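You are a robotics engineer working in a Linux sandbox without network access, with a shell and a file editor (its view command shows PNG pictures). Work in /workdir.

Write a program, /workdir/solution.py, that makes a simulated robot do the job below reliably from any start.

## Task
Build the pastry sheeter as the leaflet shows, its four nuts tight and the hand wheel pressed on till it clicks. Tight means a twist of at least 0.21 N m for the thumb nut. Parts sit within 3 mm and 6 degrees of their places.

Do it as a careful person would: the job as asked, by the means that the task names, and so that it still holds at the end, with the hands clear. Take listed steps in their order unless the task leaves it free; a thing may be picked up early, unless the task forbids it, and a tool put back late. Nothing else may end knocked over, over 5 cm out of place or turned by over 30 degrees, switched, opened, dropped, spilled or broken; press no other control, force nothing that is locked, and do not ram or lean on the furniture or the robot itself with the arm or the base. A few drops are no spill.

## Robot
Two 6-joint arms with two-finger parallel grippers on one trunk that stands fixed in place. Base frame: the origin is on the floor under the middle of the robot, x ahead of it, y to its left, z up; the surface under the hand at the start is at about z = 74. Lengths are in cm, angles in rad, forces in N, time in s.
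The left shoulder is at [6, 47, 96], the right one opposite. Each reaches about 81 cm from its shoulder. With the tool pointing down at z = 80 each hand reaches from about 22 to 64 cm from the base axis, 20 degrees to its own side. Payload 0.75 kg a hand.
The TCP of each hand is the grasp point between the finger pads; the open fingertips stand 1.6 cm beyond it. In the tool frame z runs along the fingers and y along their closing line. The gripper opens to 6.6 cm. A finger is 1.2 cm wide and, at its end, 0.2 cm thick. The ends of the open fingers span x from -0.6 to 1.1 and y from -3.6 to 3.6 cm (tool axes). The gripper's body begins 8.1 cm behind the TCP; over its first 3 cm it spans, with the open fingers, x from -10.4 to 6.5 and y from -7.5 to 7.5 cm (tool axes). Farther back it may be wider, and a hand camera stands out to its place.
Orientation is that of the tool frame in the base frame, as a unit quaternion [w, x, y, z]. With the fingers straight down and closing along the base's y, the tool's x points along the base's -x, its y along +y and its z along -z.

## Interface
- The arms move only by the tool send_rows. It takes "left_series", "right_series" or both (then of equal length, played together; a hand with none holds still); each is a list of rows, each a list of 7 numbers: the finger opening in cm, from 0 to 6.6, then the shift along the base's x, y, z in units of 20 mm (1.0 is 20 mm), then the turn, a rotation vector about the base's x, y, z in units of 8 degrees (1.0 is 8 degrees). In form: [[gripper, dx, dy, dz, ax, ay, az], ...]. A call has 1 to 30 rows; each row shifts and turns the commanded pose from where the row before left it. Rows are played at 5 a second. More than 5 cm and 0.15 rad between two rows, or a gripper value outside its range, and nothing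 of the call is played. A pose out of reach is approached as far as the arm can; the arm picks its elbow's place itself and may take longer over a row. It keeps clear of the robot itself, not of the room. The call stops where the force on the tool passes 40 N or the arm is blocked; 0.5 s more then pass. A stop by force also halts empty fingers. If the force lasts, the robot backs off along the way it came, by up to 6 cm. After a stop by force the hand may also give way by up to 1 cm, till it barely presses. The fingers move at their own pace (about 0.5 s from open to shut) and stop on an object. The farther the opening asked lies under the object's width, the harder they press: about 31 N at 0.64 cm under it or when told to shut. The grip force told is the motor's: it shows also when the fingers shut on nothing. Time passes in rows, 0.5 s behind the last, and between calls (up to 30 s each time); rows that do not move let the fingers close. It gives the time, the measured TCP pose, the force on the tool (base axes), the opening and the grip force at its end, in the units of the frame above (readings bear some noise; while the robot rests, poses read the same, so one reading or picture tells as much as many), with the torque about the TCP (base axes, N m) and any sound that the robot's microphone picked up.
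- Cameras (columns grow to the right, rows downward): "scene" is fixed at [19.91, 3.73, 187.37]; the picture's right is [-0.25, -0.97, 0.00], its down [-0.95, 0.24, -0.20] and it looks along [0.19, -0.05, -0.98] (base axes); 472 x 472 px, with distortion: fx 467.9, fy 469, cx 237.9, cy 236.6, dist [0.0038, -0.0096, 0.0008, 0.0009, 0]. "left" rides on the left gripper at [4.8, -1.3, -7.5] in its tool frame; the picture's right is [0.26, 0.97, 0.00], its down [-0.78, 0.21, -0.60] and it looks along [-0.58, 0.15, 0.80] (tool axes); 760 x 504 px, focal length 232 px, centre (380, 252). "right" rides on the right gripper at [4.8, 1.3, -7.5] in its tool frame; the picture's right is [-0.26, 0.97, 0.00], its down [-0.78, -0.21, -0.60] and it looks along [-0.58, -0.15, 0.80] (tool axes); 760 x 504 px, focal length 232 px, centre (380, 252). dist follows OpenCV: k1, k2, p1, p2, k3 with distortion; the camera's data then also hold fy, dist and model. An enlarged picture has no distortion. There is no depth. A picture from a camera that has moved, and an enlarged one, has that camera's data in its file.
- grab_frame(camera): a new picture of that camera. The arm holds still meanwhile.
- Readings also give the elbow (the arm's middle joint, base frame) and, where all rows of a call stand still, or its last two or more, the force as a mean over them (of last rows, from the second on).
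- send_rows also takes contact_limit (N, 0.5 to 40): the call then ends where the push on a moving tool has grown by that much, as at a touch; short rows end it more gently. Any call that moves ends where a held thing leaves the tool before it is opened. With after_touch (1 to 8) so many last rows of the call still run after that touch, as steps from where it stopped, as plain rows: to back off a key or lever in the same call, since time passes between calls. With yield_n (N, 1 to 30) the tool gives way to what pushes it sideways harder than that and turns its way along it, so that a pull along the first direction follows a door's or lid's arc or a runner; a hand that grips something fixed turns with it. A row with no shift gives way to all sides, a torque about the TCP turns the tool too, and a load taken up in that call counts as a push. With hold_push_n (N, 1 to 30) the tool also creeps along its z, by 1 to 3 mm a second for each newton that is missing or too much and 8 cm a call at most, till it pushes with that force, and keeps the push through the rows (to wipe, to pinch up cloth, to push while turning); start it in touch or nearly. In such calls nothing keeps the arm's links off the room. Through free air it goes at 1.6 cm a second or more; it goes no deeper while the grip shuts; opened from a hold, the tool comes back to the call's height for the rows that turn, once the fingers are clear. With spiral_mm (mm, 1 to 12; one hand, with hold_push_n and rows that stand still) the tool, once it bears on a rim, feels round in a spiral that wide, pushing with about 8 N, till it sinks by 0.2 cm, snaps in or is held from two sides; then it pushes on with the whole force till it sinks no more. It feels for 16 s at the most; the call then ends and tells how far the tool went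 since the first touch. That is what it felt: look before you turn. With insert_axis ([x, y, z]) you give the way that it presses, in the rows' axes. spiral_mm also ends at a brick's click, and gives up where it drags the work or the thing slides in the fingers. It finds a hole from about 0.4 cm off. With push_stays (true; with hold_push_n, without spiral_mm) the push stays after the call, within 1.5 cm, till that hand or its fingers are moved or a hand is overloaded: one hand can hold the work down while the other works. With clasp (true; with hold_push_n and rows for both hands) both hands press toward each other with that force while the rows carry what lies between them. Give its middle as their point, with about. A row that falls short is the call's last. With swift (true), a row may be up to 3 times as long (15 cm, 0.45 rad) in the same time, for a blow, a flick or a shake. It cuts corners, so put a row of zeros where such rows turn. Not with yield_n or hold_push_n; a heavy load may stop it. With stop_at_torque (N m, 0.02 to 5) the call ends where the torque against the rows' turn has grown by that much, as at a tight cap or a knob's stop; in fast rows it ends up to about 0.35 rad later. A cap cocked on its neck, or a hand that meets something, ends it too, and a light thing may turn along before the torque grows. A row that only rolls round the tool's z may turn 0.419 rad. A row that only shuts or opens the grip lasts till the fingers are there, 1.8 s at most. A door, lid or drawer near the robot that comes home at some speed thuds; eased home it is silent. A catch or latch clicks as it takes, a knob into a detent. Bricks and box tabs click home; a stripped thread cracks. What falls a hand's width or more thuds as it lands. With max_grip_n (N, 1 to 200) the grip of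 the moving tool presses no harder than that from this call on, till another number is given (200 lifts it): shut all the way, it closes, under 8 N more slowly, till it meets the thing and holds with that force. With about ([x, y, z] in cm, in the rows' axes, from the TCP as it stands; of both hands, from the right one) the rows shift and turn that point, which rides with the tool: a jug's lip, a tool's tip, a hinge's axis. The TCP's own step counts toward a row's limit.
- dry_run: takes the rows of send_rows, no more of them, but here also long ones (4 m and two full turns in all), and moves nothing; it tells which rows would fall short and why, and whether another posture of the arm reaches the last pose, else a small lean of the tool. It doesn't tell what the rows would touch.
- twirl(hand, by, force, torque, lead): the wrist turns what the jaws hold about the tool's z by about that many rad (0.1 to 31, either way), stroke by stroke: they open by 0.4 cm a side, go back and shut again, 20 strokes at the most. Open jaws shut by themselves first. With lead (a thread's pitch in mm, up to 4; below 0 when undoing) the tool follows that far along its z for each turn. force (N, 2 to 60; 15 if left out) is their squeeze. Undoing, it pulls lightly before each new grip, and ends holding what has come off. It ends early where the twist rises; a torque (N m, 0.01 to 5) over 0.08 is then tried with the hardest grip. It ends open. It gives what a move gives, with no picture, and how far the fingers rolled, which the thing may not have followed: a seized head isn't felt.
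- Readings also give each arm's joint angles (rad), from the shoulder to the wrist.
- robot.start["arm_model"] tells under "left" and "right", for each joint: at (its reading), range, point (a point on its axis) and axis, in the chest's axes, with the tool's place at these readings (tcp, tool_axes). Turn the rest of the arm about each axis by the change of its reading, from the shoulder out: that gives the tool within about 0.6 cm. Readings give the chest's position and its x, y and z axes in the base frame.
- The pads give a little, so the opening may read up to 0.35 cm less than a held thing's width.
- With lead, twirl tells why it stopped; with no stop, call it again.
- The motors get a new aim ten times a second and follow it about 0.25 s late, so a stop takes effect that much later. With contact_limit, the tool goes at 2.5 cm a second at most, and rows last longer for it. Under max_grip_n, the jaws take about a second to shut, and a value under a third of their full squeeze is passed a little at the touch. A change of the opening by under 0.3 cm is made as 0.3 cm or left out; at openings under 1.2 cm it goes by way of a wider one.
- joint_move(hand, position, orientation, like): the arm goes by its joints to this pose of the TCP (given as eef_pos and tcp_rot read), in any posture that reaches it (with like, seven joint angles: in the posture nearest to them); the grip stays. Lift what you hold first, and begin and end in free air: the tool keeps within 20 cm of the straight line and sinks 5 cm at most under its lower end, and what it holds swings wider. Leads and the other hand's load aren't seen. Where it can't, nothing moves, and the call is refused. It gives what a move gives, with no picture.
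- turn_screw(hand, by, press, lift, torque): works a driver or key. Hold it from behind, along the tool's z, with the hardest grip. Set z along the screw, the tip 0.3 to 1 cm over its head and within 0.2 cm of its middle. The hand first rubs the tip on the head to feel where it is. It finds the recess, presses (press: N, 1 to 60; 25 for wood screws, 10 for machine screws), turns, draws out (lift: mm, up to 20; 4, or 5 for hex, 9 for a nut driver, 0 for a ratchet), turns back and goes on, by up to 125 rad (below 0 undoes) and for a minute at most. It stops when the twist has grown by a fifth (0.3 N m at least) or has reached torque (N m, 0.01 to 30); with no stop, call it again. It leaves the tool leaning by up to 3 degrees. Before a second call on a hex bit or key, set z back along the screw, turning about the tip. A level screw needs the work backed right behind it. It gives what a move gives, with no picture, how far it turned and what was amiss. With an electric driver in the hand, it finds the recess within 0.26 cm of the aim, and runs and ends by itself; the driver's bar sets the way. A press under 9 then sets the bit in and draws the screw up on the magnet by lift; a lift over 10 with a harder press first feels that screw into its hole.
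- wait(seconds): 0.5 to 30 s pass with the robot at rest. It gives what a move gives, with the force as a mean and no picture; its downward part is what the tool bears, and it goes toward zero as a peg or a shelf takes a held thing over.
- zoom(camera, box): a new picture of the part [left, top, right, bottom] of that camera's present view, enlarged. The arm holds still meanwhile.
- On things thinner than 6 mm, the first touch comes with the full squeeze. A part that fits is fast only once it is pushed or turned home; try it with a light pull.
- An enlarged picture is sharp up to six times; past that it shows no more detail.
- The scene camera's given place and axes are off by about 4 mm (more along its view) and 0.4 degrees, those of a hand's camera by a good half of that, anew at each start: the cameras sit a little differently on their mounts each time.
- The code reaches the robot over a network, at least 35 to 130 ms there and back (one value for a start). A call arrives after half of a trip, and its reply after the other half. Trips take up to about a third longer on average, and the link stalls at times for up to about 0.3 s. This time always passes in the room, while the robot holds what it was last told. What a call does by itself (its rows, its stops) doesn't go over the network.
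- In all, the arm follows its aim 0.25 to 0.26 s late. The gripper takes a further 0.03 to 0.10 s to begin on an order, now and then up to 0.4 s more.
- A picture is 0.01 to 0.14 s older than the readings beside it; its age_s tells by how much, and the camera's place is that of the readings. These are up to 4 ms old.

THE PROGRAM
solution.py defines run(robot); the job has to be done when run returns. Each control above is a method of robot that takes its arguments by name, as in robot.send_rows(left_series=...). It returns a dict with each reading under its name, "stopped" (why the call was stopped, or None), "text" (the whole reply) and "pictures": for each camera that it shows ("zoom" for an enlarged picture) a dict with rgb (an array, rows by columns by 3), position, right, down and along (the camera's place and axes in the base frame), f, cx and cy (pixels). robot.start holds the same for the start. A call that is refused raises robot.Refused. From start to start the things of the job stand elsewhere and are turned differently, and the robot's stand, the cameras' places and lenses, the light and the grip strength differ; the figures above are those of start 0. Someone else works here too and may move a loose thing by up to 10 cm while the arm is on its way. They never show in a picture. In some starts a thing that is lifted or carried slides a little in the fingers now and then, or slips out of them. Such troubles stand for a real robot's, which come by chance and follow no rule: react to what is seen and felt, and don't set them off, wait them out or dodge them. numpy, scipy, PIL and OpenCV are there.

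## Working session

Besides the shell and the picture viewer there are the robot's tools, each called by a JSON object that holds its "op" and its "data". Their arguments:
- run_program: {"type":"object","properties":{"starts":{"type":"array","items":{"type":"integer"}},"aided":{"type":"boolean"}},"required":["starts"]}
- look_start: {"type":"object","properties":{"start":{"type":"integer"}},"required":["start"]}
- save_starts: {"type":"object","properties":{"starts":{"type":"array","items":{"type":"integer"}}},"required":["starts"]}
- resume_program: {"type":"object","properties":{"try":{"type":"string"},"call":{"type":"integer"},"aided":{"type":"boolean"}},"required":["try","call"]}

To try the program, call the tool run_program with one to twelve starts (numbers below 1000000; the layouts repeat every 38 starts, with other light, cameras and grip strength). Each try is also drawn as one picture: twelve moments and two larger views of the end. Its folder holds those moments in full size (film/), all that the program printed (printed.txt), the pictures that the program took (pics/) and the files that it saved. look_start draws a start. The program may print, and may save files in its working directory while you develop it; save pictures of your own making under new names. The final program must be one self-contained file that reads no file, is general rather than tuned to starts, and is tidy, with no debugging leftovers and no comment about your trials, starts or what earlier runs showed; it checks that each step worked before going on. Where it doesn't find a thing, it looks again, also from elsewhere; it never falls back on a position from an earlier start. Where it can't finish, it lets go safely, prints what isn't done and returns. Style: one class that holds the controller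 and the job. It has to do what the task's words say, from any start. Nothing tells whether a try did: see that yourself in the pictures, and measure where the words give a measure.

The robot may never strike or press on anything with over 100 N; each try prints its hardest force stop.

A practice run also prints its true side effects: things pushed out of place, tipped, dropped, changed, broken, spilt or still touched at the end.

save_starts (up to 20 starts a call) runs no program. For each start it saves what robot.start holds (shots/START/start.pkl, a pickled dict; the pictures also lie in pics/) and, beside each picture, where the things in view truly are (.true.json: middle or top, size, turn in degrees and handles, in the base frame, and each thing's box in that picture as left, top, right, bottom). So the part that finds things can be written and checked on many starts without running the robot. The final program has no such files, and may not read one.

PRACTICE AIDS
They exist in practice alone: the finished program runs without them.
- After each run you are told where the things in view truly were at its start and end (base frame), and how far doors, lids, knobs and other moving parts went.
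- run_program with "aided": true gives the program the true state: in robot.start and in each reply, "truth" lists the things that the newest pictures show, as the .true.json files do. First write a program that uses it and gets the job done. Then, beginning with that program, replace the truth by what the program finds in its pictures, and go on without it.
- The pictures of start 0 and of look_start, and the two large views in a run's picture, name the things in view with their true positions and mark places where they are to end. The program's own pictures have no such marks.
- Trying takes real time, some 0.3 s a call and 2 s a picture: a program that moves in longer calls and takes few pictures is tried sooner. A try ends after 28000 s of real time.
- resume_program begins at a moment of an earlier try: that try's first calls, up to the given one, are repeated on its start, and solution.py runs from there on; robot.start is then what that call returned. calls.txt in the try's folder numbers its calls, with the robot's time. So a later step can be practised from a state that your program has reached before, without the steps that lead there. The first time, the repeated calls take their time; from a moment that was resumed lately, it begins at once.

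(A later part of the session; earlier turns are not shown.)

```bash
cd /workdir && cat src/c_vision.py src/d_planning.py
```

```text
# ---------------------------------------------------------------- pictures

def camera_pose(picture):
    u, _, v = np.linalg.svd(np.c_[picture["right"], picture["down"], picture["along"]])
    return frame(u @ v, picture["position"])


def make_view(rgb, focal, centre, pose):
    """A picture ready for measuring; its blockers, in the camera's axes, hide whatever lies behind them."""
    image = cv2.GaussianBlur(rgb.astype(np.float32), (0, 0), 0.9)
    grain = length(image[::3, 2:] - image[::3, :-2], axis=2)
    return Record(rgb=rgb, image=image, focal=focal, centre=np.array(centre) - 0.5, pose=pose, blockers=sketch(),
                  size=np.array(rgb.shape[1::-1]), noise=max(0.25, np.median(grain[grain > 0])), fields={})


def pixels(view, points):
    """Where points, given in the camera's axes, appear."""
    return points[..., :2] / np.maximum(points[..., 2:], 0.1) * view.focal + view.centre


def sample(image, places):
    return cv2.remap(image, places.astype(np.float32), None, cv2.INTER_LINEAR, borderMode=cv2.BORDER_REPLICATE)


def hidden(points, shape):
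    """Which points lie behind the shape's solids; both are in the camera's axes."""
    rays = points / length(points, axis=1, keepdims=True)
    middles, radii = shape.bounds[:, :3], shape.bounds[:, 3]
    point, body = np.nonzero((middles ** 2).sum(1) - np.maximum(rays @ middles.T, 0) ** 2 < radii ** 2)
    planes = shape.planes[body]
    slope = np.einsum("ijk,ik->ij", planes[..., :3], points[point]) + 1e-9
    crossing = -(planes[..., 3] + 0.02) / slope
    enters, leaves = np.where(slope < 0, crossing, 0).max(1), np.where(slope > 0, crossing, 1).min(1)
    behind = np.zeros(len(points), bool)
    behind[point[np.maximum(enters, 0) < np.minimum(leaves, 1)]] = True
    return behind


def visible_edges(view, shape, pose):
    """The edge points of a shape that the view shows, with their pixels and their normals there."""
    local = moved(shape, inverse(view.pose) @ pose)
    sideways = np.cross(local.tangents, -local.points)
    distance = length(sideways, axis=1, keepdims=True) + 1e-9
    sideways /= distance
    radii = local.radii[:, None]
    sine = np.minimum(np.abs(radii) / distance, 1)
    points = (local.points + radii * sideways * np.sqrt(1 - sine ** 2)
              + np.abs(radii) * sine * np.cross(sideways, local.tangents))
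    places, depth = pixels(view, points), np.maximum(points[:, 2:], 0.1)
    along = local.tangents[:, :2] - points[:, :2] * local.tangents[:, 2:] / depth
    foreshortening = length(along, axis=1)
    shown = np.flatnonzero((depth[:, 0] > 2) & (foreshortening > 0.15) & (local.weights > 0)
                           & (places > 3).all(1) & (places < view.size - 4).all(1))
    for blockers in (local, view.blockers):
        shown = shown[~hidden(points[shown], blockers)]
    along = along[shown] / foreshortening[shown, None]
    return Record(points=points[shown], places=places[shown], along=along, normals=along[:, ::-1] * (-1, 1),
                  weights=local.weights[shown], span=0.12 * view.focal * foreshortening[shown] / depth[shown, 0])


def edge_peaks(view, edges, reach):
    """Offsets and strengths of the picture's edges across each edge point."""
    steps = np.arange(-reach - 2, reach + 3)
    width = np.linspace(-1, 1, 5)[:, None] * (edges.along * np.clip(edges.span, 0.7, 4)[:, None])[:, None]
    grid = (edges.places[:, None] + steps[:, None] * edges.normals[:, None])[:, :, None] + width[:, None]
    profile = sample(view.image, grid.reshape(len(grid), -1, 2)).reshape(len(grid), -1, 5, 3).mean(2)
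    slope = length(profile[:, 2:] - profile[:, :-2], axis=2)
    before, here, after = slope[:, :-2], slope[:, 1:-1], slope[:, 2:]
    peak = (here > before) & (here >= after)
    offsets = steps[2:-2] + np.where(peak, 0.5 * (before - after) / np.minimum(before - 2 * here + after, -1e-6), 0)
    strength = np.where(peak, np.maximum(here - 1.2 * view.noise, 0), 0)
    return offsets, strength / (strength + 4 * view.noise + 3)


def doubt(turns, shifts, axes=np.eye(4)):
    """Weight matrix of a pose known to so many degrees and cm about and along the given axes."""
    both = np.kron(np.eye(2), axes[:3, :3])
    return both @ np.diag(np.r_[np.radians(turns) * np.ones(3), shifts * np.ones(3)] ** -2.0) @ both.T


def nudged(pose, step):
    """The pose turned about its own origin and shifted, in the room's axes."""
    return frame(to_pose(step)[:3, :3] @ pose[:3, :3], pose[:3, 3] + step[3:])


def step_between(a, b):
    return np.r_[to_vector(b @ inverse(a))[:3], b[:3, 3] - a[:3, 3]]


def fit(view, shape, pose, prior, reaches=(10, 5, 3), expected=None):
    """Draw a shape onto the picture's edges.  The score is the share of its edges that were found."""
    expected = pose if expected is None else expected
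    for reach in reaches:
        edges = visible_edges(view, shape, pose)
        if len(edges.points) < 15:
            return Record(pose=expected, score=0.0, seen=0, weight=prior)
        offsets, strengths = edge_peaks(view, edges, reach)
        x, depth = edges.points, edges.points[:, 2:]
        pull = view.focal / depth * np.c_[edges.normals, -(edges.normals * x[:, :2]).sum(1, keepdims=True) / depth]
        pull = pull @ view.pose[:3, :3].T
        jacobian = np.c_[np.cross(carry(view.pose, x) - pose[:3, 3], pull), pull]
        back, step = step_between(pose, expected), np.zeros(6)
        for spread in np.geomspace(reach / 2, max(0.8, reach / 6), 6):
            belief = strengths * np.exp(-0.5 * ((offsets - (jacobian @ step)[:, None]) / spread) ** 2)
            total = belief.sum(1)
            weighted = jacobian.T * (0.25 * edges.weights * total / (total + 0.15) / spread ** 2)
            weight = weighted @ jacobian + prior
            step = np.linalg.solve(weight, weighted @ ((belief * offsets).sum(1) / (total + 1e-9)) + prior @ back)
        pose = nudged(pose, step)
    found = (strengths * np.exp(-0.5 * ((offsets - (jacobian @ step)[:, None]) / 1.2) ** 2)).max(1)
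    return Record(pose=pose, score=np.average(found, weights=edges.weights), seen=len(found), weight=weight)


def edge_directions(image, noise):
    """Strength (0 to 1) and direction of the edge at each pixel."""
    gx, gy = cv2.Sobel(image, -1, 1, 0, scale=0.25), cv2.Sobel(image, -1, 0, 1, scale=0.25)
    doubled = (gx * gx - gy * gy).sum(2), 2 * (gx * gy).sum(2)
    strength = np.maximum(np.sqrt(np.hypot(*doubled)) - noise, 0)
    return strength / (strength + 4 * noise + 6), 0.5 * np.arctan2(doubled[1], doubled[0])


def edge_field(view, slack):
    """For each of eight directions, how strong an edge lies within slack pixels."""
    if slack not in view.fields:
        image = cv2.GaussianBlur(view.image, (0, 0), 0.5 + slack / 5) * (1 + slack / 8)
        strength, angle = edge_directions(image, view.noise)
        disc = cv2.getStructuringElement(cv2.MORPH_ELLIPSE, (2 * slack + 1,) * 2)
        layers = (cv2.dilate(strength * np.cos(angle - k * np.pi / 8) ** 8, disc) for k in range(8))
        view.fields[slack] = np.stack([cv2.GaussianBlur(layer, (0, 0), 0.3 + slack / 2) for layer in layers])
    return view.fields[slack]


def locate(view, shape, poses, span, prior, plane=np.eye(3)[:2], tries=4):
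    """Fit a shape that lies near one of the poses, shifted by up to span within the plane."""
    scale = view.focal / length(view.pose[:3, 3] - poses[0][:3, 3])
    pitch = max(0.15, 3 / scale, span / 20)
    slack = int(np.clip(round(0.6 * pitch * scale), 1, 8))
    field, ticks = edge_field(view, slack), np.arange(-int(span / pitch), int(span / pitch) + 1) * pitch
    shifts = np.stack(np.meshgrid(ticks, ticks), -1).reshape(-1, 2) @ plane
    guesses = []
    for pose in poses:
        edges = visible_edges(view, shape, pose)
        if len(edges.points) < 15:
            continue
        some = np.linspace(0, len(edges.points) - 1, min(len(edges.points), 240)).astype(int)
        direction = np.rint(np.arctan2(*edges.normals[some].T[::-1]) / np.pi * 8).astype(int) % 8
        places = np.rint(pixels(view, edges.points[some] + (shifts @ view.pose[:3, :3])[:, None])).astype(int)
        places = np.clip(places, 0, view.size - 1)
        scores = field[direction, places[..., 1], places[..., 0]].mean(1).reshape(len(ticks), -1)
        tops = np.flatnonzero(scores >= cv2.dilate(scores, np.ones((3, 3))))
        guesses += [(scores.flat[k], shift(*shifts[k]) @ pose) for k in tops]
    guesses.sort(key=lambda guess: -guess[0])
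    reaches = (5 * slack + 6, 3 * slack + 4, 7, 4, 3)
    fits = [fit(view, shape, pose, prior, reaches) for _, pose in guesses[:tries]]
    return max(fits, key=lambda found: found.score, default=Record(pose=poses[0], score=0.0, seen=0, weight=prior))


# ---------------------------------------------------------------- finding parts on the table

CELL = 0.2
GROUND = np.stack(np.meshgrid(*(np.arange(*span, CELL) for span in WORK_AREA), indexing="ij"), -1)
ON_TABLE = doubt((0.6, 0.6, 20), (2, 2, 0.5))


def cell_of(points):
    cells = np.clip((points[..., :2] - GROUND[0, 0]) / CELL, 0, np.subtract(GROUND.shape[:2], 1))
    return tuple(np.moveaxis(cells.astype(int), -1, 0))


def from_above(view, height):
    """The work area as a map, taking all that is seen to lie at the given height."""
    places = pixels(view, carry(inverse(view.pose), np.dstack([GROUND, np.full(GROUND.shape[:2], height)])))
    return sample(view.image, places) * ((places > 0) & (places < view.size)).all(-1, keepdims=True)


def colours(image, table):
    """How much each pixel looks like each material, from 0 to 1, judged against the table's colour."""
    ratio = np.log((image + 4) / (table + 4))
    light, red, blue = ratio.mean(-1), ratio[..., 0] - ratio[..., 1], ratio[..., 2] - ratio[..., 1]
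    grey = np.interp(np.hypot(red, blue), (0.15, 0.3), (1, 0))
    return {"red": np.interp(red - np.maximum(-blue, 0), (0.1, 0.35), (0, 1)),
            "yellow": np.interp(-blue - np.maximum(red, 0), (0.1, 0.35), (0, 1)),
            "green": np.interp(-red, (0.08, 0.22), (0, 1)),
            "black": grey * np.interp(light, (-0.55, -0.2), (1, 0)),
            "white": grey * np.interp(light, (-0.8, -0.4, 0.15), (0, 0.5, 1)),
            "steel": grey * np.interp(light, (-1.4, -0.8), (0, 1)),
            "wood": np.interp(np.minimum(red, -blue), (0.04, 0.14), (0, 1)) * np.interp(red, (0.6, 0.8), (1, 0)),
            "table": grey * np.interp(light, (-0.65, -0.45, 0.3, 0.45), (0, 1, 1, 0))}


def outline(shape, pose, flatten, size):
    """A mask of what a shape covers; flatten takes points in the room to the mask's columns and rows."""
    mask = np.zeros(size, np.uint8)
    corners = np.rint(16 * flatten(carry(pose, shape.corners))).astype(np.int32)
    for polygon in corners.reshape(len(shape.planes), -1, 2):
        cv2.fillConvexPoly(mask, cv2.convexHull(polygon), 255, cv2.LINE_AA, 4)
    return mask.astype(np.float32) / 255


def footprint(shape, pose, eye=(0, 0, 1e6)):
    """The map cells that a shape covers, seen from straight above or from a given place."""
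    def flatten(points):
        ground = eye + (points - eye) * (TABLE - eye[2]) / (points[:, 2:] - eye[2])
        return (ground[:, :2] - GROUND[0, 0])[:, ::-1] / CELL
    return outline(shape, pose, flatten, GROUND.shape[:2]) > 0.5


def silhouette_kernels(shape, pose, ray, level, half):
    """Weights for both edge layers, its own colour and the colour round it, of a shape seen along a ray."""
    mask = outline(shape, pose, lambda p: (p - (p[:, 2:] - level) * ray / ray[2])[:, 1::-1] / CELL + half,
                   (2 * half + 1,) * 2)
    soft = cv2.GaussianBlur(mask, (0, 0), 1.2)
    gx, gy = cv2.Sobel(soft, -1, 1, 0), cv2.Sobel(soft, -1, 0, 1)
    slope = np.hypot(gx, gy) + 1e-6
    rim = cv2.dilate(mask, np.ones((7, 7))) - mask
    return ((gx * gx - gy * gy) / slope / slope.sum(), 2 * gx * gy / slope / slope.sum(),
            0.5 * mask / mask.sum() - 0.15 * rim / rim.sum(), 0.4 * rim / rim.sum())


def on_stand(part, pose):
    return part.stand is not None and abs(pose[2, 3] - TABLE - part.stances[0][2, 3]) < 0.5


def likely_places(view, part, rest, table, free):
    """Poses at which a part's silhouette and colour match the map, the best first."""
    body = sketch(planes=part.shape.planes[:1], corners=part.shape.corners[:16])
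    corners = carry(rest, body.corners)
    level, extent = corners[:, 2].mean(), length(corners[:, :2], axis=1).max()
    image = from_above(view, level)
    strength, angle = edge_directions(image, 1.5 * view.noise)
    looks = colours(image, table)
    layers = np.float32([strength * np.cos(2 * angle), strength * np.sin(2 * angle), looks[part.colour],
                         looks["wood" if on_stand(part, rest) else "table"]])
    half = int((extent + np.ptp(corners[:, 2])) / CELL) + 5
    layers = np.pad(layers, ((0, 0), (half, half), (half, half)))
    yaws = [0.0] if (part is NUT or part is WHEEL) and rest[2, 2] > 0.9 else np.arange(0, np.pi, 0.6 / extent)
    best, heading = np.zeros(free.shape), np.zeros(free.shape)
    rows, columns = 155, 150
    for i, j in product(range(0, free.shape[0], rows), range(0, free.shape[1], columns)):
        patch = np.s_[i:i + rows, j:j + columns]
        around = layers[:, i:i + rows + 2 * half, j:j + columns + 2 * half]
        if not (around[2, half:-half, half:-half] * free[patch] > 0.5).any():
            continue
        ray = np.r_[GROUND[patch].mean((0, 1)), level] - view.pose[:3, 3]
        for yaw in yaws:
            kernels = silhouette_kernels(body, spin(2, yaw) @ rest, ray, level, half)
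            score = sum(cv2.matchTemplate(layer, kernel, cv2.TM_CCORR) for layer, kernel in zip(around, kernels))
            heading[patch][score > best[patch]] = yaw
            best[patch] = np.maximum(best[patch], score)
    best *= free
    tops = np.argwhere((best >= cv2.dilate(best, np.ones((11, 11)))) & (best > 0.45))
    return [shift(*GROUND[i, j], 0) @ spin(2, heading[i, j]) @ rest
            for i, j in sorted(tops, key=lambda cell: -best[tuple(cell)])]


def colour_match(view, part, pose, table, ground):
    """How well a part shows its own colour, and one of the ground's colours round it."""
    corners = part.shape.corners[:16]
    middle = corners.mean(0)
    spokes = np.r_[corners, (corners + np.roll(corners, 1, 0)) / 2, (corners + np.roll(corners, 8, 0)) / 2] - middle
    inner = (middle + spokes * np.linspace(0.3, 0.8, 4)[:, None, None]).reshape(-1, 3)
    outer = middle + spokes + 1.2 * spokes / length(spokes, axis=1, keepdims=True)
    shares = []
    for points, names in ((inner, [part.colour]), (outer, ground)):
        points = carry(inverse(view.pose) @ pose, points)
        shown = ~hidden(points, view.blockers)
        looks = colours(sample(view.image, pixels(view, points)[None]), table[cell_of(pose[:3, 3])])
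        shares.append(np.max([looks[name][0] for name in names], 0)[shown].sum() / max(shown.sum(), 1))
    return np.interp(shares[0], (0.1, 0.7), (0.3, 1)) * np.interp(shares[1], (0.1, 0.55), (0.5, 1))


def poses_round(pose, degrees):
    """The pose turned about the upright through its own origin."""
    return shift(*pose[:3, 3]) @ turn(2, list(degrees)) @ frame(pose[:3, :3])


def recognise(view, part, pose, table, span=0.8, headings=(0,)):
    """Fit a part that rests near a pose; the score counts both its edges and its colour."""
    found = locate(view, part.shape, poses_round(pose, headings), span, ON_TABLE, tries=3)
    ground = ["table"] if not on_stand(part, pose) else ["table", "wood"] if part is BED else ["wood"]
    found.score *= colour_match(view, part, found.pose, table, ground)
    return found


def make_out(view, part, pose, span):
    """Fit a part that lies near a pose in any of its stances, or leans on something there."""
    middle = carry(pose, part.shape.corners[:16]).mean(0)
    place = upright(frame(pose[:3, :3], middle), TABLE)
    headings = range(0, 360, 12) if part is WHEEL or part is NUT else (0, -8, 8)
    fits = [locate(view, part.shape, poses_round(place, headings) @ stance, span, doubt((1, 1, 10), (2, 2, 0.2)))
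            for stance in part.stances]
    best = max(fits, key=lambda found: found.score)
    leans = [turn(0, roll) @ turn(1, pitch) for roll, pitch in product((0, -20, 20, -40, 40), (0, -12, 12))]
    for stance in part.stances if best.score < 0.6 else []:
        found = locate(view, part.shape, lifted(place, 0.5) @ leans @ stance, span, doubt(12, 1.0), tries=6)
        found.score -= 0.08
        best = max(best, found, key=lambda found: found.score)
    return best


def find(view, part, rest, count, table, free):
    """Fits of a kind of part on the map's free cells, the best first and none overlapping another."""
    fits = [recognise(view, part, pose, table, 1.2, part.headings)
            for pose in likely_places(view, part, rest, table, free)[:2 * count + 6]]
    free, chosen = free.copy(), []
    for found in sorted(fits, key=lambda found: -found.score):
        mask = footprint(part.shape, found.pose)
        if found.score > 0.25 and mask.any() and free[mask].mean() > 0.8:
            free[mask] = False
            chosen.append(found)
    return chosen[:count]


def stub_evidence(view, pose):
    """How much the picture looks like an axle where a roller's long stub would be."""
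    grid = np.array(list(product(np.linspace(10.5, 12.4, 12), np.linspace(-1.1, 1.1, 15), (0,))))
    strip = sample(view.image, pixels(view, carry(inverse(view.pose) @ pose, grid)).reshape(12, 15, 2))
    return length(np.diff(np.median(np.log(strip + 10), 0), axis=0), axis=1).sum()


def counter_top(view):
    """Maps of the table's colour and of the cells that show bare table."""
    image = from_above(view, TABLE)
    middle = (np.abs(GROUND - (45, -8)) < (15, 42)).all(-1) & image.any(-1)
    typical = np.median(image[middle], 0) if middle.any() else np.full(3, 128.0)
    smooth = (colours(image, typical)["steel"] > 0.5) & (edge_directions(image, 1.5 * view.noise)[0] < 0.45)
    _, labels = cv2.connectedComponents(cv2.erode(smooth.astype(np.uint8), np.ones((3, 3))), connectivity=4)
    sizes = np.bincount(labels[middle], minlength=labels.max() + 1)
    sizes[0] = 0
    bare = sizes[labels] > 0.15 * sizes.max()
    known = np.float32(np.dstack([image, np.ones(bare.shape)]) * bare[..., None])
    spread = cv2.GaussianBlur(known, (0, 0), 10) + 0.05 * cv2.GaussianBlur(known, (0, 0), 40) + 1e-4 * np.r_[typical, 1]
    return np.float32(spread[..., :3] / spread[..., 3:]), bare


# ---------------------------------------------------------------- choosing grasps

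HOPELESS, RELAY = 50.0, 5.0
TAKING, LEAVING = (1.2,), (0.0, 0.6)
BULK = np.array([(x, side * y, z) for side in (1, -1) for x, y, z in (
    (-2.8, 7.6, -7.4), (2.5, 7.6, -7.4), (6.4, 2.4, -6.9), (-10.5, 2.3, -9.4), (-11.4, 2.3, -12.3), (0, 3.5, -23.0))])


def strain(hand, tools):
    """What it costs an arm to hold its tool at the poses: stretch, joint limits, lean, the table and the leaflet."""
    joints, stretch = joints_for(hand.side, tools)
    joints = joints - hand.offsets
    room = np.minimum(joints - JOINT_LIMITS[0], JOINT_LIMITS[1] - joints).min(-1)
    x, _, z = np.moveaxis(carry(tools, BULK), -1, 0)
    beyond = (x - 0.25 * (z - TABLE)).max(-1) - np.maximum(61, tools[..., 0, 3] + 3)
    lean = np.degrees(np.arccos(np.clip(-tools[..., 2, 2], -1, 1)))
    return (np.interp(stretch, (52, 56, 58.3, FULL_STRETCH, 59.4), (0, 0.5, 3, 10, 100))
            + np.interp(room, (-0.02, 0, 0.2), (100, 3, 0)) + np.interp(beyond, (0, 3, 5), (0, 10, 100))
            + np.interp(z.min(-1) - TABLE, (0.5, 1, 2.5, 6), (100, 8, 2, 0)) + (lean / 35) ** 2)


def vantages(hand, target):
    """Tool poses above everything from which a hand's camera sees a point, and the camera's distances from it."""
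    towards = np.degrees(np.arctan2(*(target - SHOULDER[hand.side])[1::-1]))
    spots = np.array([shift(*target[:2], z) @ turn(2, towards + side) @ shift(-back, 0, 0) @ turn(2, -side)
                      for z, side, back in product((94, 99), (-50, 0, 50), (0, 7, 14, 21))])
    leans = turn(0, [-25, 0, 25])[:, None, None] @ turn(1, [0, -15, -30])[:, None] @ turn(2, np.arange(0, 360, 30))
    tools = (spots[:, None] @ leans.reshape(-1, 4, 4) @ FINGERS_DOWN).reshape(-1, 4, 4)
    ray = carry(inverse(tools @ hand.mount), target[None])[:, 0]
    good = ((strain(hand, tools) < 3) & (joints_for(hand.side, tools)[1] < 57) & (np.abs(ray[:, 0]) < 0.6 * ray[:, 2])
            & (np.abs(ray[:, 1] + 0.2 * ray[:, 2]) < 0.3 * ray[:, 2]) & (carry(tools, BULK)[..., 2].min(1) > 94))
    return tools[good], length(ray[good], axis=1)


def crowding(gaps):
    return np.interp(gaps, (0.03, 0.15, 0.5, 1.0), (100, 3, 0.5, 0))


def spread_for(grasp, slack):
    return round(min(grasp.width + slack, WIDEST), 1)


def site(poses, world, slacks, entry=3.0, fall=0.0, way=UP):
    """Where a part is taken or left: its equally good poses, and the slacks that the fingers will have."""
    return Record(poses=poses, world=world, slacks=slacks, entry=entry, fall=fall, way=way, known={})


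def site_strain(hand, grasp, place):
    tools = place.poses @ grasp.pose
    return np.maximum(strain(hand, tools), strain(hand, lifted(tools, place.entry + 1, place.way)))


def approach(hand, grasp, place):
    """The best way for a hand with a grasp to work at a site: the part's pose, and how early to let go."""
    key = hand.side, grasp.pose.tobytes()
    if key not in place.known:
        best, costs = Record(cost=HOPELESS, pose=None, fall=0.0), site_strain(hand, grasp, place)
        falls = np.linspace(0, place.fall, int(place.fall / 0.3) + 1)
        for k in np.argsort(costs)[:8]:
            if costs[k] >= best.cost:
                break
            tools = lifted(place.poses[k] @ grasp.pose, np.r_[falls, place.fall + 1.5, place.fall + 3.5], place.way)
            gaps = np.min([clearance(gripper(spread_for(grasp, slack)), tools, place.world, 1.3)
                           for slack in place.slacks], 0) - np.r_[0 * falls, 0.15, 0.3]
            totals = costs[k] + crowding(np.minimum.accumulate(gaps[::-1])[::-1][:-2]) + 1.5 * falls
            if totals.min() < best.cost:
                best = Record(cost=totals.min(), pose=place.poses[k], fall=falls[totals.argmin()])
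        place.known[key] = best
    return place.known[key]


def rough_pick(part, hand, grasp, place):
    return part.doubt + grasp.cost + (site_strain(hand, grasp, place).min() if place else 0.0)


def exact_pick(part, hand, grasp, place):
    way = approach(hand, grasp, place) if place else Record(cost=0.0, pose=part.pose)
    return Record(cost=part.doubt + grasp.cost + way.cost, part=part, hand=hand, grasp=grasp, pose=way.pose,
                  meeting=None)


def cheapest(options, rough, exact, patience=np.inf):
    """The option with the lowest exact cost, which is never under its rough one; None if all are hopeless."""
    best, lowest = None, HOPELESS
    for k in np.argsort(rough):
        if rough[k] >= lowest or patience <= 0:
            break
        outcome = exact(*options[k])
        if outcome.cost < lowest:
            best, lowest = outcome, outcome.cost
        patience -= outcome.cost < HOPELESS
    return best


def meeting_in_air(part, giver, give, taker, take, world):
    """A pose in which one hand can hold a part out for the other."""
    aloft = shift(0, 0, 200)
    holding = moved(gripper(spread_for(give, 1.2)), aloft @ give.pose)
    tools = [aloft @ part.alike @ take.pose @ shift(0, 0, -back) for back in (0, 2.5, 5)]
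    tools += [lifted(tools[0], back, give.pose[:3, 2]) for back in (2.5, 5)]
    gaps = np.min([clearance(gripper(spread_for(take, 1.2)), poses, holding, 2.0) for poses in tools], 0)
    if gaps.max() < 1.0:
        return None
    turns, gaps = part.alike[gaps >= 1.0], gaps[gaps >= 1.0]
    takes = turns @ take.pose
    tilts = np.array([pointing_down(give.pose[:3, 2] + tool[:3, 2]) for tool in takes])
    spots = np.array([shift(x, y, z) @ turn(2, yaw) for x, y, z, yaw in
                      product((30, 38), (-10, 0, 10), (86, 96), range(0, 360, 20))])
    poses = spots[:, None] @ tilts
    costs = (strain(giver, poses @ give.pose) + strain(taker, poses @ takes) + 3 * (2.0 - gaps)
             + (poses[..., 2, 3] - 86) / 10)

    def exact(k, j):
        gap = min(clearance(shape, np.array([poses[k, j] @ local]), world)[0] for shape, local in (
            (part.shape, np.eye(4)), (gripper(WIDEST), give.pose), (gripper(WIDEST), takes[j])))
        return Record(cost=costs[k, j] + np.interp(gap, (1, 3), (100, 0)), pose=poses[k, j], taker=taker, take=take,
                      turn=turns[j])

    return cheapest(list(enumerate(costs.argmin(1))), costs.min(1), exact)


def meeting_on_table(part, giver, give, taker, take, world, poses):
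    """A free spot at which one hand can set a part down for the other, or for itself."""
    alike = part.alike[part.alike[:, 2, 2] > 0.99][::2 if len(part.alike) > 4 else 1]
    poses = poses[(strain(giver, poses @ give.pose) < 12) & (length(poses[:, :3, 3] - SHOULDER[taker.side], axis=1) < 72)]
    costs = strain(giver, poses @ give.pose) + strain(taker, poses[:, None] @ alike @ take.pose).min(1)

    def exact(pose):
        way = approach(giver, give, site(pose[None], world, LEAVING, fall=0.9 * (part is BED)))
        cost = way.cost + (approach(taker, take, site(pose @ alike, world, TAKING)).cost if way.pose is not None else 0)
        return Record(cost=cost, pose=pose, fall=way.fall, taker=None)

    some = np.argsort(costs)[:150]
    return cheapest(poses[some, None], costs[some], exact, 6)
```

```bash
cd /workdir && cat src/e_motion.py src/f_looking.py
```

```text
class Sheeter:
    """The controller of both arms and the job that they do."""

    def __init__(self, robot):
        self.robot, self.reading = robot, robot.start
        self.hands = [self.new_hand(side) for side in SHOULDER]
        self.base, self.parts, self.stands, self.bare = None, [], [], None
        self.scene_error, self.misses, self.fallen = np.eye(4), [], set()
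        self.lenses = {camera: Record(focal=picture["f"], centre=np.array([picture["cx"], picture["cy"]]),
                                      size=np.array(picture["rgb"].shape[1::-1]))
                       for camera, picture in robot.start["pictures"].items()}

    def new_hand(self, side):
        hand = Record(side=side, offsets=np.zeros(6), skew=np.eye(4), aim=None, opening=WIDEST,
                      way_out=UP, part=None, grasp=None, sightings=[])
        hand.mount = inverse(tool_at(side, self.joints(hand))) @ camera_pose(self.reading["pictures"][side])
        return hand

    # ------------------------------------------------------------ moving

    def joints(self, hand):
        """The joint angles, made finer by the other readings."""
        side, reading = hand.side, self.reading
        rough = np.delete(reading[side + "_joint angles"], 2) * JOINT_SIGNS[side]
        trials = rough + 1e-5 * np.eye(7, 6, -1)
        elbow, _, tool = arm_frames(side, trials)
        rotation = Rotation.from_quat(np.roll(reading[side + "_tcp_rot"], -1)).as_matrix()
        misfit = np.c_[(tool[:, :3, 3] - reading[side + "_eef_pos"]) / 0.012,
                       (elbow[:, :3, 3] - reading[side + "_elbow"]) / 0.015,
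                       (tool[:, :3, :3] - rotation).reshape(7, 9) / 0.0012, (trials - rough) / 0.0008]
        return rough - np.linalg.lstsq((misfit[1:] - misfit[0]).T / 1e-5, misfit[0], rcond=None)[0]

    def tool(self, hand):
        """Where the tool truly is."""
        return tool_at(hand.side, self.joints(hand) + hand.offsets)

    def posture(self, hand, tool, limit=FULL_STRETCH + 0.4):
        return joints_for(hand.side, tool, limit)[0] - hand.offsets

    def width(self, hand):
        return self.reading[hand.side + "_grip_width"]

    def send(self, hand, aims, **options):
        """Command the joint angles, one row each.  A stop raises RuntimeError."""
        for first in range(0, len(aims), 30):
            batch = np.array([hand.aim, *aims[first:first + 30]])
            tools = tool_at(hand.side, batch)
            steps = [step_between(a, b) for a, b in zip(tools, tools[1:])]
            rows = [np.r_[hand.opening, step[3:] / 2, np.degrees(step[:3]) / 8].tolist() for step in steps]
            self.reading = self.robot.send_rows(**{hand.side + "_series": rows}, **options)
            hand.aim = batch[-1]
            if self.reading["stopped"]:
                hand.aim = self.joints(hand)
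                raise RuntimeError(self.reading["stopped"])

    def seek(self, hand, way, force=6):
        """Press against the way out and feel round in a spiral until the held part sinks."""
        self.reading = self.robot.send_rows(**{hand.side + "_series": [[hand.opening, 0, 0, 0, 0, 0, 0]] * 2},
                                            hold_push_n=force, spiral_mm=4, insert_axis=(-way).tolist())
        hand.aim = self.joints(hand)

    def set_jaws(self, hand, opening):
        if opening != hand.opening:
            hand.opening = float(min(opening, WIDEST))
            self.send(hand, [hand.aim] * 2)

    def follow(self, hand, postures, pace=4.0, learn=False, **options):
        """Go through the postures at pace cm a row, leading each joint's command by its friction."""
        here, aims = self.joints(hand), [hand.aim]
        for goal in postures:
            sense = np.sign(goal - here) * (np.abs(goal - here) * JOINT_LEVERS > 0.025)
            here = np.where(sense, goal, here)
            middle, half = joint_play(hand.side, here, hand.part.kind.mass if hand.part else 0.0)
            fine = np.linspace(aims[-1], here + middle + sense * half, 41)
            tools = tool_at(hand.side, fine)
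            change = np.abs(fine[1] - fine[0])
            effort = np.maximum.reduce([
                length(np.diff(tools[:, :3, 3], axis=0), axis=1) / pace,
                length(np.diff(tools[:, :3, :3], axis=0), axis=(1, 2)) / np.sqrt(2) / min(0.14, pace / 8),
                change[1:3].max() / np.interp(fine[1:, 2], (0.6, 1.0, 1.4), (0.02, 0.05, 0.15)),
                np.full(40, change.max() / 0.2 + 1e-9)])
            spent = np.r_[0, np.cumsum(effort)]
            shares = np.interp(np.linspace(0, spent[-1], int(spent[-1]) + 2)[1:], spent, np.linspace(0, 1, 41))
            aims += list(fine[0] + np.outer(shares, fine[-1] - fine[0]))
        self.send(hand, aims[1:] + [aims[-1]], **options)
        if learn:
            hand.aim = hand.aim - 0.6 * np.clip(here - self.joints(hand), -0.5 / JOINT_LEVERS, 0.5 / JOINT_LEVERS)

    def slide(self, hand, goal, pace=1.0, learn=False, **options):
        """Move the tool in a straight line."""
        start = self.tool(hand)
        step = step_between(start, goal)
        count = int(max(length(step[3:]) / pace, length(step[:3]) / 0.1)) + 1
        tools = np.array([nudged(start, step * k / count) for k in range(1, count + 1)])
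        self.follow(hand, self.posture(hand, tools), pace * 2.5, learn, **options)

    def settle(self, hand, goal, tolerance=0.08, way=UP):
        """Slide to a pose in free air and correct until the readings agree, across the way above all."""
        for _ in range(5):
            error = step_between(self.tool(hand), goal)
            if max(length(np.cross(error[3:], way)), length(error[3:]) / 2.5, 8 * length(error[:3])) < tolerance:
                break
            self.slide(hand, goal, 0.8, learn=True)

    def standing(self, stands=True):
        """Shapes and poses of all that is known to stand on the table."""
        things = [(part.kind.shape, part.pose) for part in self.parts if not self.holder(part)]
        return things + self.stands * stands + ([] if self.base is None else [(BASE.shape, self.base)])

    def world(self, hand=None):
        """All that stands in the way; for a given hand, the other hand does too."""
        others = [(self.hand_shape(other), self.tool(other)) for other in self.hands if hand and other is not hand]
        return join(sketch(), *(moved(*thing) for thing in self.standing() + others))

    def holder(self, part):
        return next((hand for hand in self.hands if hand.part is part), None)

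    def hand_shape(self, hand):
        shape = gripper(round(max(hand.opening, self.width(hand)), 1))
        return join(shape, moved(hand.part.kind.shape, inverse(hand.grasp.pose))) if hand.part else shape

    def travel(self, hand, goal, margin=2.0):
        """Go to a tool pose by the lowest way that keeps clear of everything: straight up, across, and down."""
        start, shape, world = self.tool(hand), self.hand_shape(hand), self.world(hand)
        ends = clearance(shape, np.array([start, goal]), world, margin)

        def gap(postures):
            tools = tool_at(hand.side, postures + hand.offsets)
            return min(clearance(shape, tools[k:k + 6], world, margin).min() for k in range(0, len(tools), 6))

        def climb(tool, level):
            rise = max(level - tool[2, 3], 0)
            limit = max(58.0, joints_for(hand.side, tool)[1])
            return self.posture(hand, lifted(tool, np.linspace(0, rise, int(np.ceil(rise / 3)) + 1)), limit)

        best = Record(spare=-np.inf)
        for level in (0, 84, 88, 92, 96, 100, 105, 112):
            up, down = climb(start, level), climb(goal, level)
            across = np.linspace(up[-1], down[-1], int((np.abs(up[-1] - down[-1]) * JOINT_LEVERS).sum() / 2.5) + 2)
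            spare = min(gap(across) - 0.9 * margin, gap(up) - 0.7 * ends[0] + 0.3, gap(down) - 0.7 * ends[1] + 0.3)
            if spare > best.spare + 0.05:
                best = Record(spare=spare, legs=(up[1:], across[-1:], down[-2::-1]))
            if spare >= 0:
                break
        if best.spare < 0.2 - 0.9 * margin:
            raise RuntimeError(f"the {hand.side} arm has no clear way")
        for leg in best.legs:
            if len(leg):
                self.follow(hand, leg, 3.5 if hand.part else 4.5)

    def parking(self, hand):
        inward = -np.sign(SHOULDER[hand.side][1])
        return shift(*SHOULDER[hand.side]) @ turn(2, 80 * inward) @ shift(24, 0, 5) @ FINGERS_DOWN

    def park(self, hand):
        """Fold the arm over the robot's own platform, out of the way and out of the picture."""
        if apart(self.tool(hand), self.parking(hand))[0] > 6:
            self.travel(hand, self.parking(hand), 3.0)

    def wake(self):
        """Make the commanded poses known, then park both arms."""
        for hand in self.hands:
            tool = self.tool(hand)
            tool[2, 3] = max(tool[2, 3], 103.0)
            hand.aim = self.posture(hand, tool, 55.0)
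            tool = tool_at(hand.side, hand.aim)
            quaternion = np.roll(Rotation.from_matrix(tool[:3, :3]).as_quat(), 1)
            self.reading = self.robot.joint_move(hand=hand.side, position=tool[:3, 3].tolist(),
                                                 orientation=quaternion.tolist())
        for hand in self.hands:
            self.park(hand)

    # ------------------------------------------------------------ looking

    def zoom(self, camera, centre, half):
        """An enlarged picture round a pixel; half is half its height, and it is kept inside the picture."""
        size = self.lenses[camera].size
        half = size / size[1] * min(half, size[1] / 2)
        centre = np.clip(centre, half, size - half)
        box_corners = np.rint(np.r_[centre - half, centre + half]).astype(int).tolist()
        return self.robot.zoom(camera=camera, box=box_corners)["pictures"]["zoom"]

    def scene_view(self):
        """The work area as one picture, put together from enlarged pieces."""
        whole = self.robot.grab_frame(camera="scene")["pictures"]["scene"]
        lens, pose = self.lenses["scene"], camera_pose(whole)
        grid = np.array(list(product(*(np.linspace(*span, 30) for span in WORK_AREA), (TABLE,))))
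        places = pixels(lens, carry(inverse(pose), grid))
        places = places[((places > 0) & (places < lens.size)).all(1)]
        coarse = cv2.resize(whole["rgb"], None, fx=3, fy=3).astype(np.float32)
        canvas = coarse.copy()
        third = lens.size[1] / 3
        for cell in np.unique(places // third, axis=0):
            piece = self.zoom("scene", (cell + 0.5) * third, third / 2 + 4)
            scale = 3 * lens.focal / piece["f"]
            offset = 3 * lens.centre - 0.5 - scale * (np.array([piece["cx"], piece["cy"]]) - 0.5)
            warp = np.c_[scale * np.eye(2), offset], canvas.shape[1::-1]
            fine = cv2.warpAffine(piece["rgb"].astype(np.float32), *warp)
            covered = cv2.warpAffine(np.ones(piece["rgb"].shape[:2], np.float32), *warp) > 0.999
            canvas[covered] = fine[covered] * np.median((coarse[covered] + 1) / (fine[covered] + 1), 0)
        view = make_view(canvas, 3 * lens.focal, 3 * lens.centre, self.scene_error @ pose)
        view.hand = None
        return view

    def hand_view(self, hand, points=None, margin=1.5):
        """A picture from a hand's camera, enlarged to the points if any are given."""
        lens = self.lenses[hand.side]
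        centre, half = lens.centre, lens.size[1]
        if points is not None:
            local = carry(inverse(self.tool(hand) @ hand.mount @ hand.skew), points)
            pad = margin * lens.focal / np.maximum(local[:, 2:], 3)
            low, high = (np.clip(pixels(lens, local) + sign * pad, 0, lens.size) for sign in (-1, 1))
            centre = (low.min(0) + high.max(0)) / 2
            half = max(90, *((high.max(0) - low.min(0)) / 2 * lens.size[1] / lens.size))
        picture = self.zoom(hand.side, centre, half)
        joints = joints_for(hand.side, camera_pose(picture) @ inverse(hand.mount), 60.5)[0]
        tool = tool_at(hand.side, joints + hand.offsets)
        view = make_view(picture["rgb"], picture["f"], (picture["cx"], picture["cy"]),
                         tool @ hand.mount @ hand.skew)
        view.hand, view.joints, view.tool = hand, joints, tool
        return view

    def aimed_at(self, view, part=None):
        """The view with everything but the given part, or the base, standing in the way."""
        things = [(other.kind.shape, other.pose) for other in self.parts if other is not part and not self.holder(other)]
        if part is not None and self.base is not None:
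            things.append((BASE.shape, self.base))
        for hand in self.hands:
            fingers = gripper(round(self.width(hand), 1))
            if hand is view.hand:
                fingers = sketch(planes=fingers.planes[-4:] - (0, 0, 0, 0.15), bounds=fingers.bounds[-4:])
            things.append((fingers, self.tool(hand)))
            if hand.part and hand.part is not part:
                things.append((hand.part.kind.shape, self.tool(hand) @ inverse(hand.grasp.pose)))
        view.blockers = join(*(moved(shape, inverse(view.pose) @ pose) for shape, pose in things))
        return view

    def close_view(self, hand, part, margin=1.5):
        return self.aimed_at(self.hand_view(hand, carry(part.pose, part.kind.shape.corners), margin), part)

    def spot(self, view):
        """Add the parts that the view shows and that are not known yet."""
        table, _ = counter_top(view)
        for sought in KINDS[1:]:
            alike = (LONG_ROLLER, SHORT_ROLLER) if sought is SHORT_ROLLER else (sought,)
            wanted = [k for k in alike for _ in range(k.count - sum(part.kind is k for part in self.parts))]
            if not wanted or sought is LONG_ROLLER:
                continue
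            free = ~np.any([footprint(shape, pose) for shape, pose in self.standing(stands=False)], 0)
            self.aimed_at(view, sought)
            fallen = any(k.name in self.fallen for k in wanted)
            fits = [(found, stance) for stance in sought.stances[:None if fallen else 1]
                    for found in find(view, sought, shift(0, 0, TABLE) @ stance, len(wanted) + 2, table, free)
                    if sum(length(found.pose[:2, 3] - place) < 2 for name, place in self.misses
                           if name in [k.name for k in alike]) < 2]
            places = []
            for found, stance in sorted(fits, key=lambda both: -both[0].score):
                pose = upright(found.pose @ inverse(stance), TABLE) @ stance
                if len(places) < len(wanted) and all(length(pose[:2, 3] - other[:2, 3]) > 2 for other, _ in places):
                    places.append((pose, found.score))
            if wanted[0] is LONG_ROLLER:
                places = [(max(pose @ turn(2, [0, 180]), key=lambda end: stub_evidence(view, end)), score)
                          for pose, score in places]
                places.sort(key=lambda place: -stub_evidence(view, place[0]))
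            self.parts += [Record(kind=k, pose=pose, seat=None, unsure=fallen, doubt=20 * max(0.0, 0.5 - score))
                           for k, (pose, score) in zip(wanted, places)]

    def overview(self):
        for hand in self.hands:
            self.park(hand)
        return self.scene_view()

    def find_base(self):
        view = self.overview()
        table, bare = counter_top(view)
        bases = find(view, BASE, shift(0, 0, TABLE), 1, table, np.ones(bare.shape, bool))
        if not bases:
            raise RuntimeError("the base is not to be seen")
        self.base = upright(bases[0].pose, TABLE)

    def survey(self):
        """Look over the whole table, forget the parts that are gone from their places, and find the missing ones."""
        view = self.overview()
        table, _ = counter_top(view)
        self.watch_base(view)
        for part in [part for part in self.loose() if part.pose[2, 3] < TABLE + 4.6]:
            found = recognise(self.aimed_at(view, part), part.kind, part.pose, table)
            view.blockers = sketch()
            if found.score < 0.25 and found.seen > 0.6 * len(visible_edges(view, part.kind.shape, part.pose).points):
                self.forget(part)
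        self.spot(view)
        self.map_table(view)

    def sweep(self, sought):
        """Look for a kind of part with the hands' cameras, first round the machine."""
        targets = [np.array([x, y, TABLE]) for x, y in product((28, 42, 56), range(-52, 45, 16))]
        for target in sorted(targets, key=lambda target: length(target - self.base[:3, 3])):
            hand = min(self.hands, key=lambda hand: length(target - SHOULDER[hand.side]))
            if self.look_from_above(hand, target):
                self.spot(self.hand_view(hand, target + rectangle((-12, 12), (-12, 12), 0)))
            if any(part.kind is sought for part in self.loose()):
                return

    def look_from_above(self, hand, target):
        """Bring a hand's camera close over a point; False if the arm cannot."""
        tools, distances = vantages(hand, target)
        if len(tools):
            self.make_room(hand)
            self.travel(hand, tools[np.argmin(distances + strain(hand, tools))], 4.0)
        return len(tools) > 0

    def machine(self):
        """The base with all that is mounted on it, in the base's frame."""
        return join(BASE.shape, *(moved(part.kind.shape, part.seat.pose) for part in self.parts if part.seat))

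    def move_base(self, pose):
        self.base = upright(pose, TABLE)
        for part in self.parts:
            part.pose = self.base @ part.seat.pose if part.seat else part.pose

    def watch_base(self, view):
        """Follow the base if the overview shows it somewhere else."""
        view.blockers = sketch()
        near = locate(view, self.machine(), self.base[None], 1.0, ON_TABLE)
        far = locate(view, self.machine(), poses_round(self.base, range(-30, 31, 6)), 11.0, ON_TABLE)
        found = far if far.score > near.score + 0.05 else near
        if apart(found.pose, self.base)[0] > 1.5:
            self.move_base(found.pose)

    def measure_base(self):
        """Measure the machine's place from close by."""
        hand = min(self.hands, key=lambda hand: length(self.base[:3, 3] - SHOULDER[hand.side]) + 30 * bool(hand.part))
        if self.look_from_above(hand, self.base[:3, 3] + 4 * UP):
            view = self.aimed_at(self.hand_view(hand, carry(self.base, BASE.shape.corners), 3.0))
            found = locate(view, BASE.shape, poses_round(self.base, (0, -3, 3)), 2.0, doubt((0.3, 0.3, 3), (1, 1, 0.1)))
            distance, angle = apart(upright(found.pose, TABLE), self.base)
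            if found.score > 0.3 and (distance > 0.2 or angle > 0.6):
                self.move_base(found.pose)

    def loose(self):
        return [part for part in self.parts if not (part.seat or self.holder(part))]

    def forget(self, part):
        self.parts = [other for other in self.parts if other is not part]

    def map_table(self, view):
        """Note the stands, and where the table is bare or only hidden by a known part."""
        known = [pose[:2, 3] for _, pose in self.stands]
        self.stands += [(part.kind.stand, part.pose) for part in self.parts if on_stand(part.kind, part.pose)
                        and all(length(part.pose[:2, 3] - place) > 3 for place in known)]
        covered = np.any([footprint(*thing, view.pose[:3, 3]) for thing in self.standing()], 0)
        bare = counter_top(view)[1] | cv2.dilate(covered.astype(np.uint8), np.ones((13, 13)))
        self.bare = cv2.morphologyEx(bare, cv2.MORPH_CLOSE, np.ones((7, 7))) > 0

    # ------------------------------------------------------------ calibrating

    def lookouts(self, hand, target):
        """The vantages of a point from which a hand learns the most about its arm."""
        tools, distance = vantages(hand, target)
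        joints = joints_for(hand.side, tools)[0]
        errors = 1e-3 * np.diag(ARM_ERRORS)
        cameras = tool_at(hand.side, joints[:, None] + errors[:, :6]) @ hand.mount @ [to_pose(e[6:]) for e in errors]
        motions = shift(*-target) @ cameras @ inverse(tools @ hand.mount)[:, None] @ shift(*target)
        effects = 1e3 * np.c_[20 * motions[..., (2, 0, 1), (1, 2, 0)], motions[..., :3, 3]]
        effects = np.concatenate([effects, np.tile(np.eye(6)[2:5], (len(tools), 1, 1))], 1)
        gains = effects @ effects.transpose(0, 2, 1) / (0.03 * (distance / 25) ** 2)[:, None, None] ** 2
        chosen = []
        for _ in range(5):
            chosen.append(np.argmax(np.linalg.slogdet(np.eye(15) + gains[chosen].sum(0) + gains)[1]))
        return tools[sorted(chosen, key=lambda k: joints[k, 5])]

    def sight_base(self, hand, span, prior):
        """Fit the base in a hand's picture; what the picture says of the camera's place comes with it."""
        view = self.aimed_at(self.hand_view(hand, carry(self.base, BASE.shape.corners), span + 1))
        found = locate(view, BASE.shape, poses_round(self.base, (0, -4, 4) if span > 2 else (0,)), span, prior)
        found.view, found.seen_as = view, inverse(view.pose) @ found.pose
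        return found

    def adjust(self):
        """Find the joint offsets, the cameras' skew and the base's place that explain all sightings best."""
        floor = inverse(doubt(0.06, 0.03))
        sightings = [(k, hand, found, np.linalg.cholesky(inverse(inverse(found.weight) + floor)).T)
                     for k, hand in enumerate(self.hands) for found in hand.sightings]

        def unpack(x):
            return x[:24].reshape(2, 12) * ARM_ERRORS, nudged(self.base, np.r_[0, 0, x[24] / 10, x[25:], 0])

        def misfit(x):
            arms, base = unpack(x)
            errors = [root @ step_between(base, tool_at(hand.side, found.view.joints + arms[k, :6]) @ hand.mount
                                          @ to_pose(arms[k, 6:]) @ found.seen_as) for k, hand, found, root in sightings]
            return np.r_[np.ravel(errors), x[:24], x[24:] / 3]

        solution = least_squares(misfit, np.zeros(27), loss="soft_l1", f_scale=2.0)
        arms, self.base = unpack(solution.x)
        for hand, arm in zip(self.hands, arms):
            hand.offsets, hand.skew = arm[:6], to_pose(arm[6:])
        return np.sqrt((solution.fun[:-27].reshape(-1, 6) ** 2).mean(1))

    def calibrate(self):
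        """Let each arm look at the base from several postures, and learn where its tool truly is."""
        first_guess = self.base
        for hand in self.hands:
            hand.sightings = []
        for hand in sorted(self.hands, key=lambda hand: length(self.base[:3, 3] - SHOULDER[hand.side])):
            for tool in self.lookouts(hand, self.base[:3, 3] + 4 * UP):
                self.travel(hand, tool, 4.0)
                found = self.sight_base(hand, 5.0 if len(hand.sightings) < 2 else 2.0, doubt(5, 3))
                if found.score > 0.3:
                    hand.sightings.append(found)
                    misfits = self.adjust()
            self.park(hand)
            if len(hand.sightings) < 3 or np.median(misfits) > 3:
                raise RuntimeError("the sightings of the base do not agree")
        self.scene_error = shift(*(self.base - first_guess)[:3, 3]) @ self.scene_error
        self.base = max(self.base @ turn(2, [0, 180]), key=self.base_evidence)
        for hand in self.hands:
            hand.sightings = []

    def base_evidence(self, base):
        fits = (fit(found.view, BASE.shape, found.pose @ inverse(self.base) @ base, doubt(0.3, 0.1), (3,))
                for hand in self.hands for found in hand.sightings)
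        return sum(found.score for found in fits)
```

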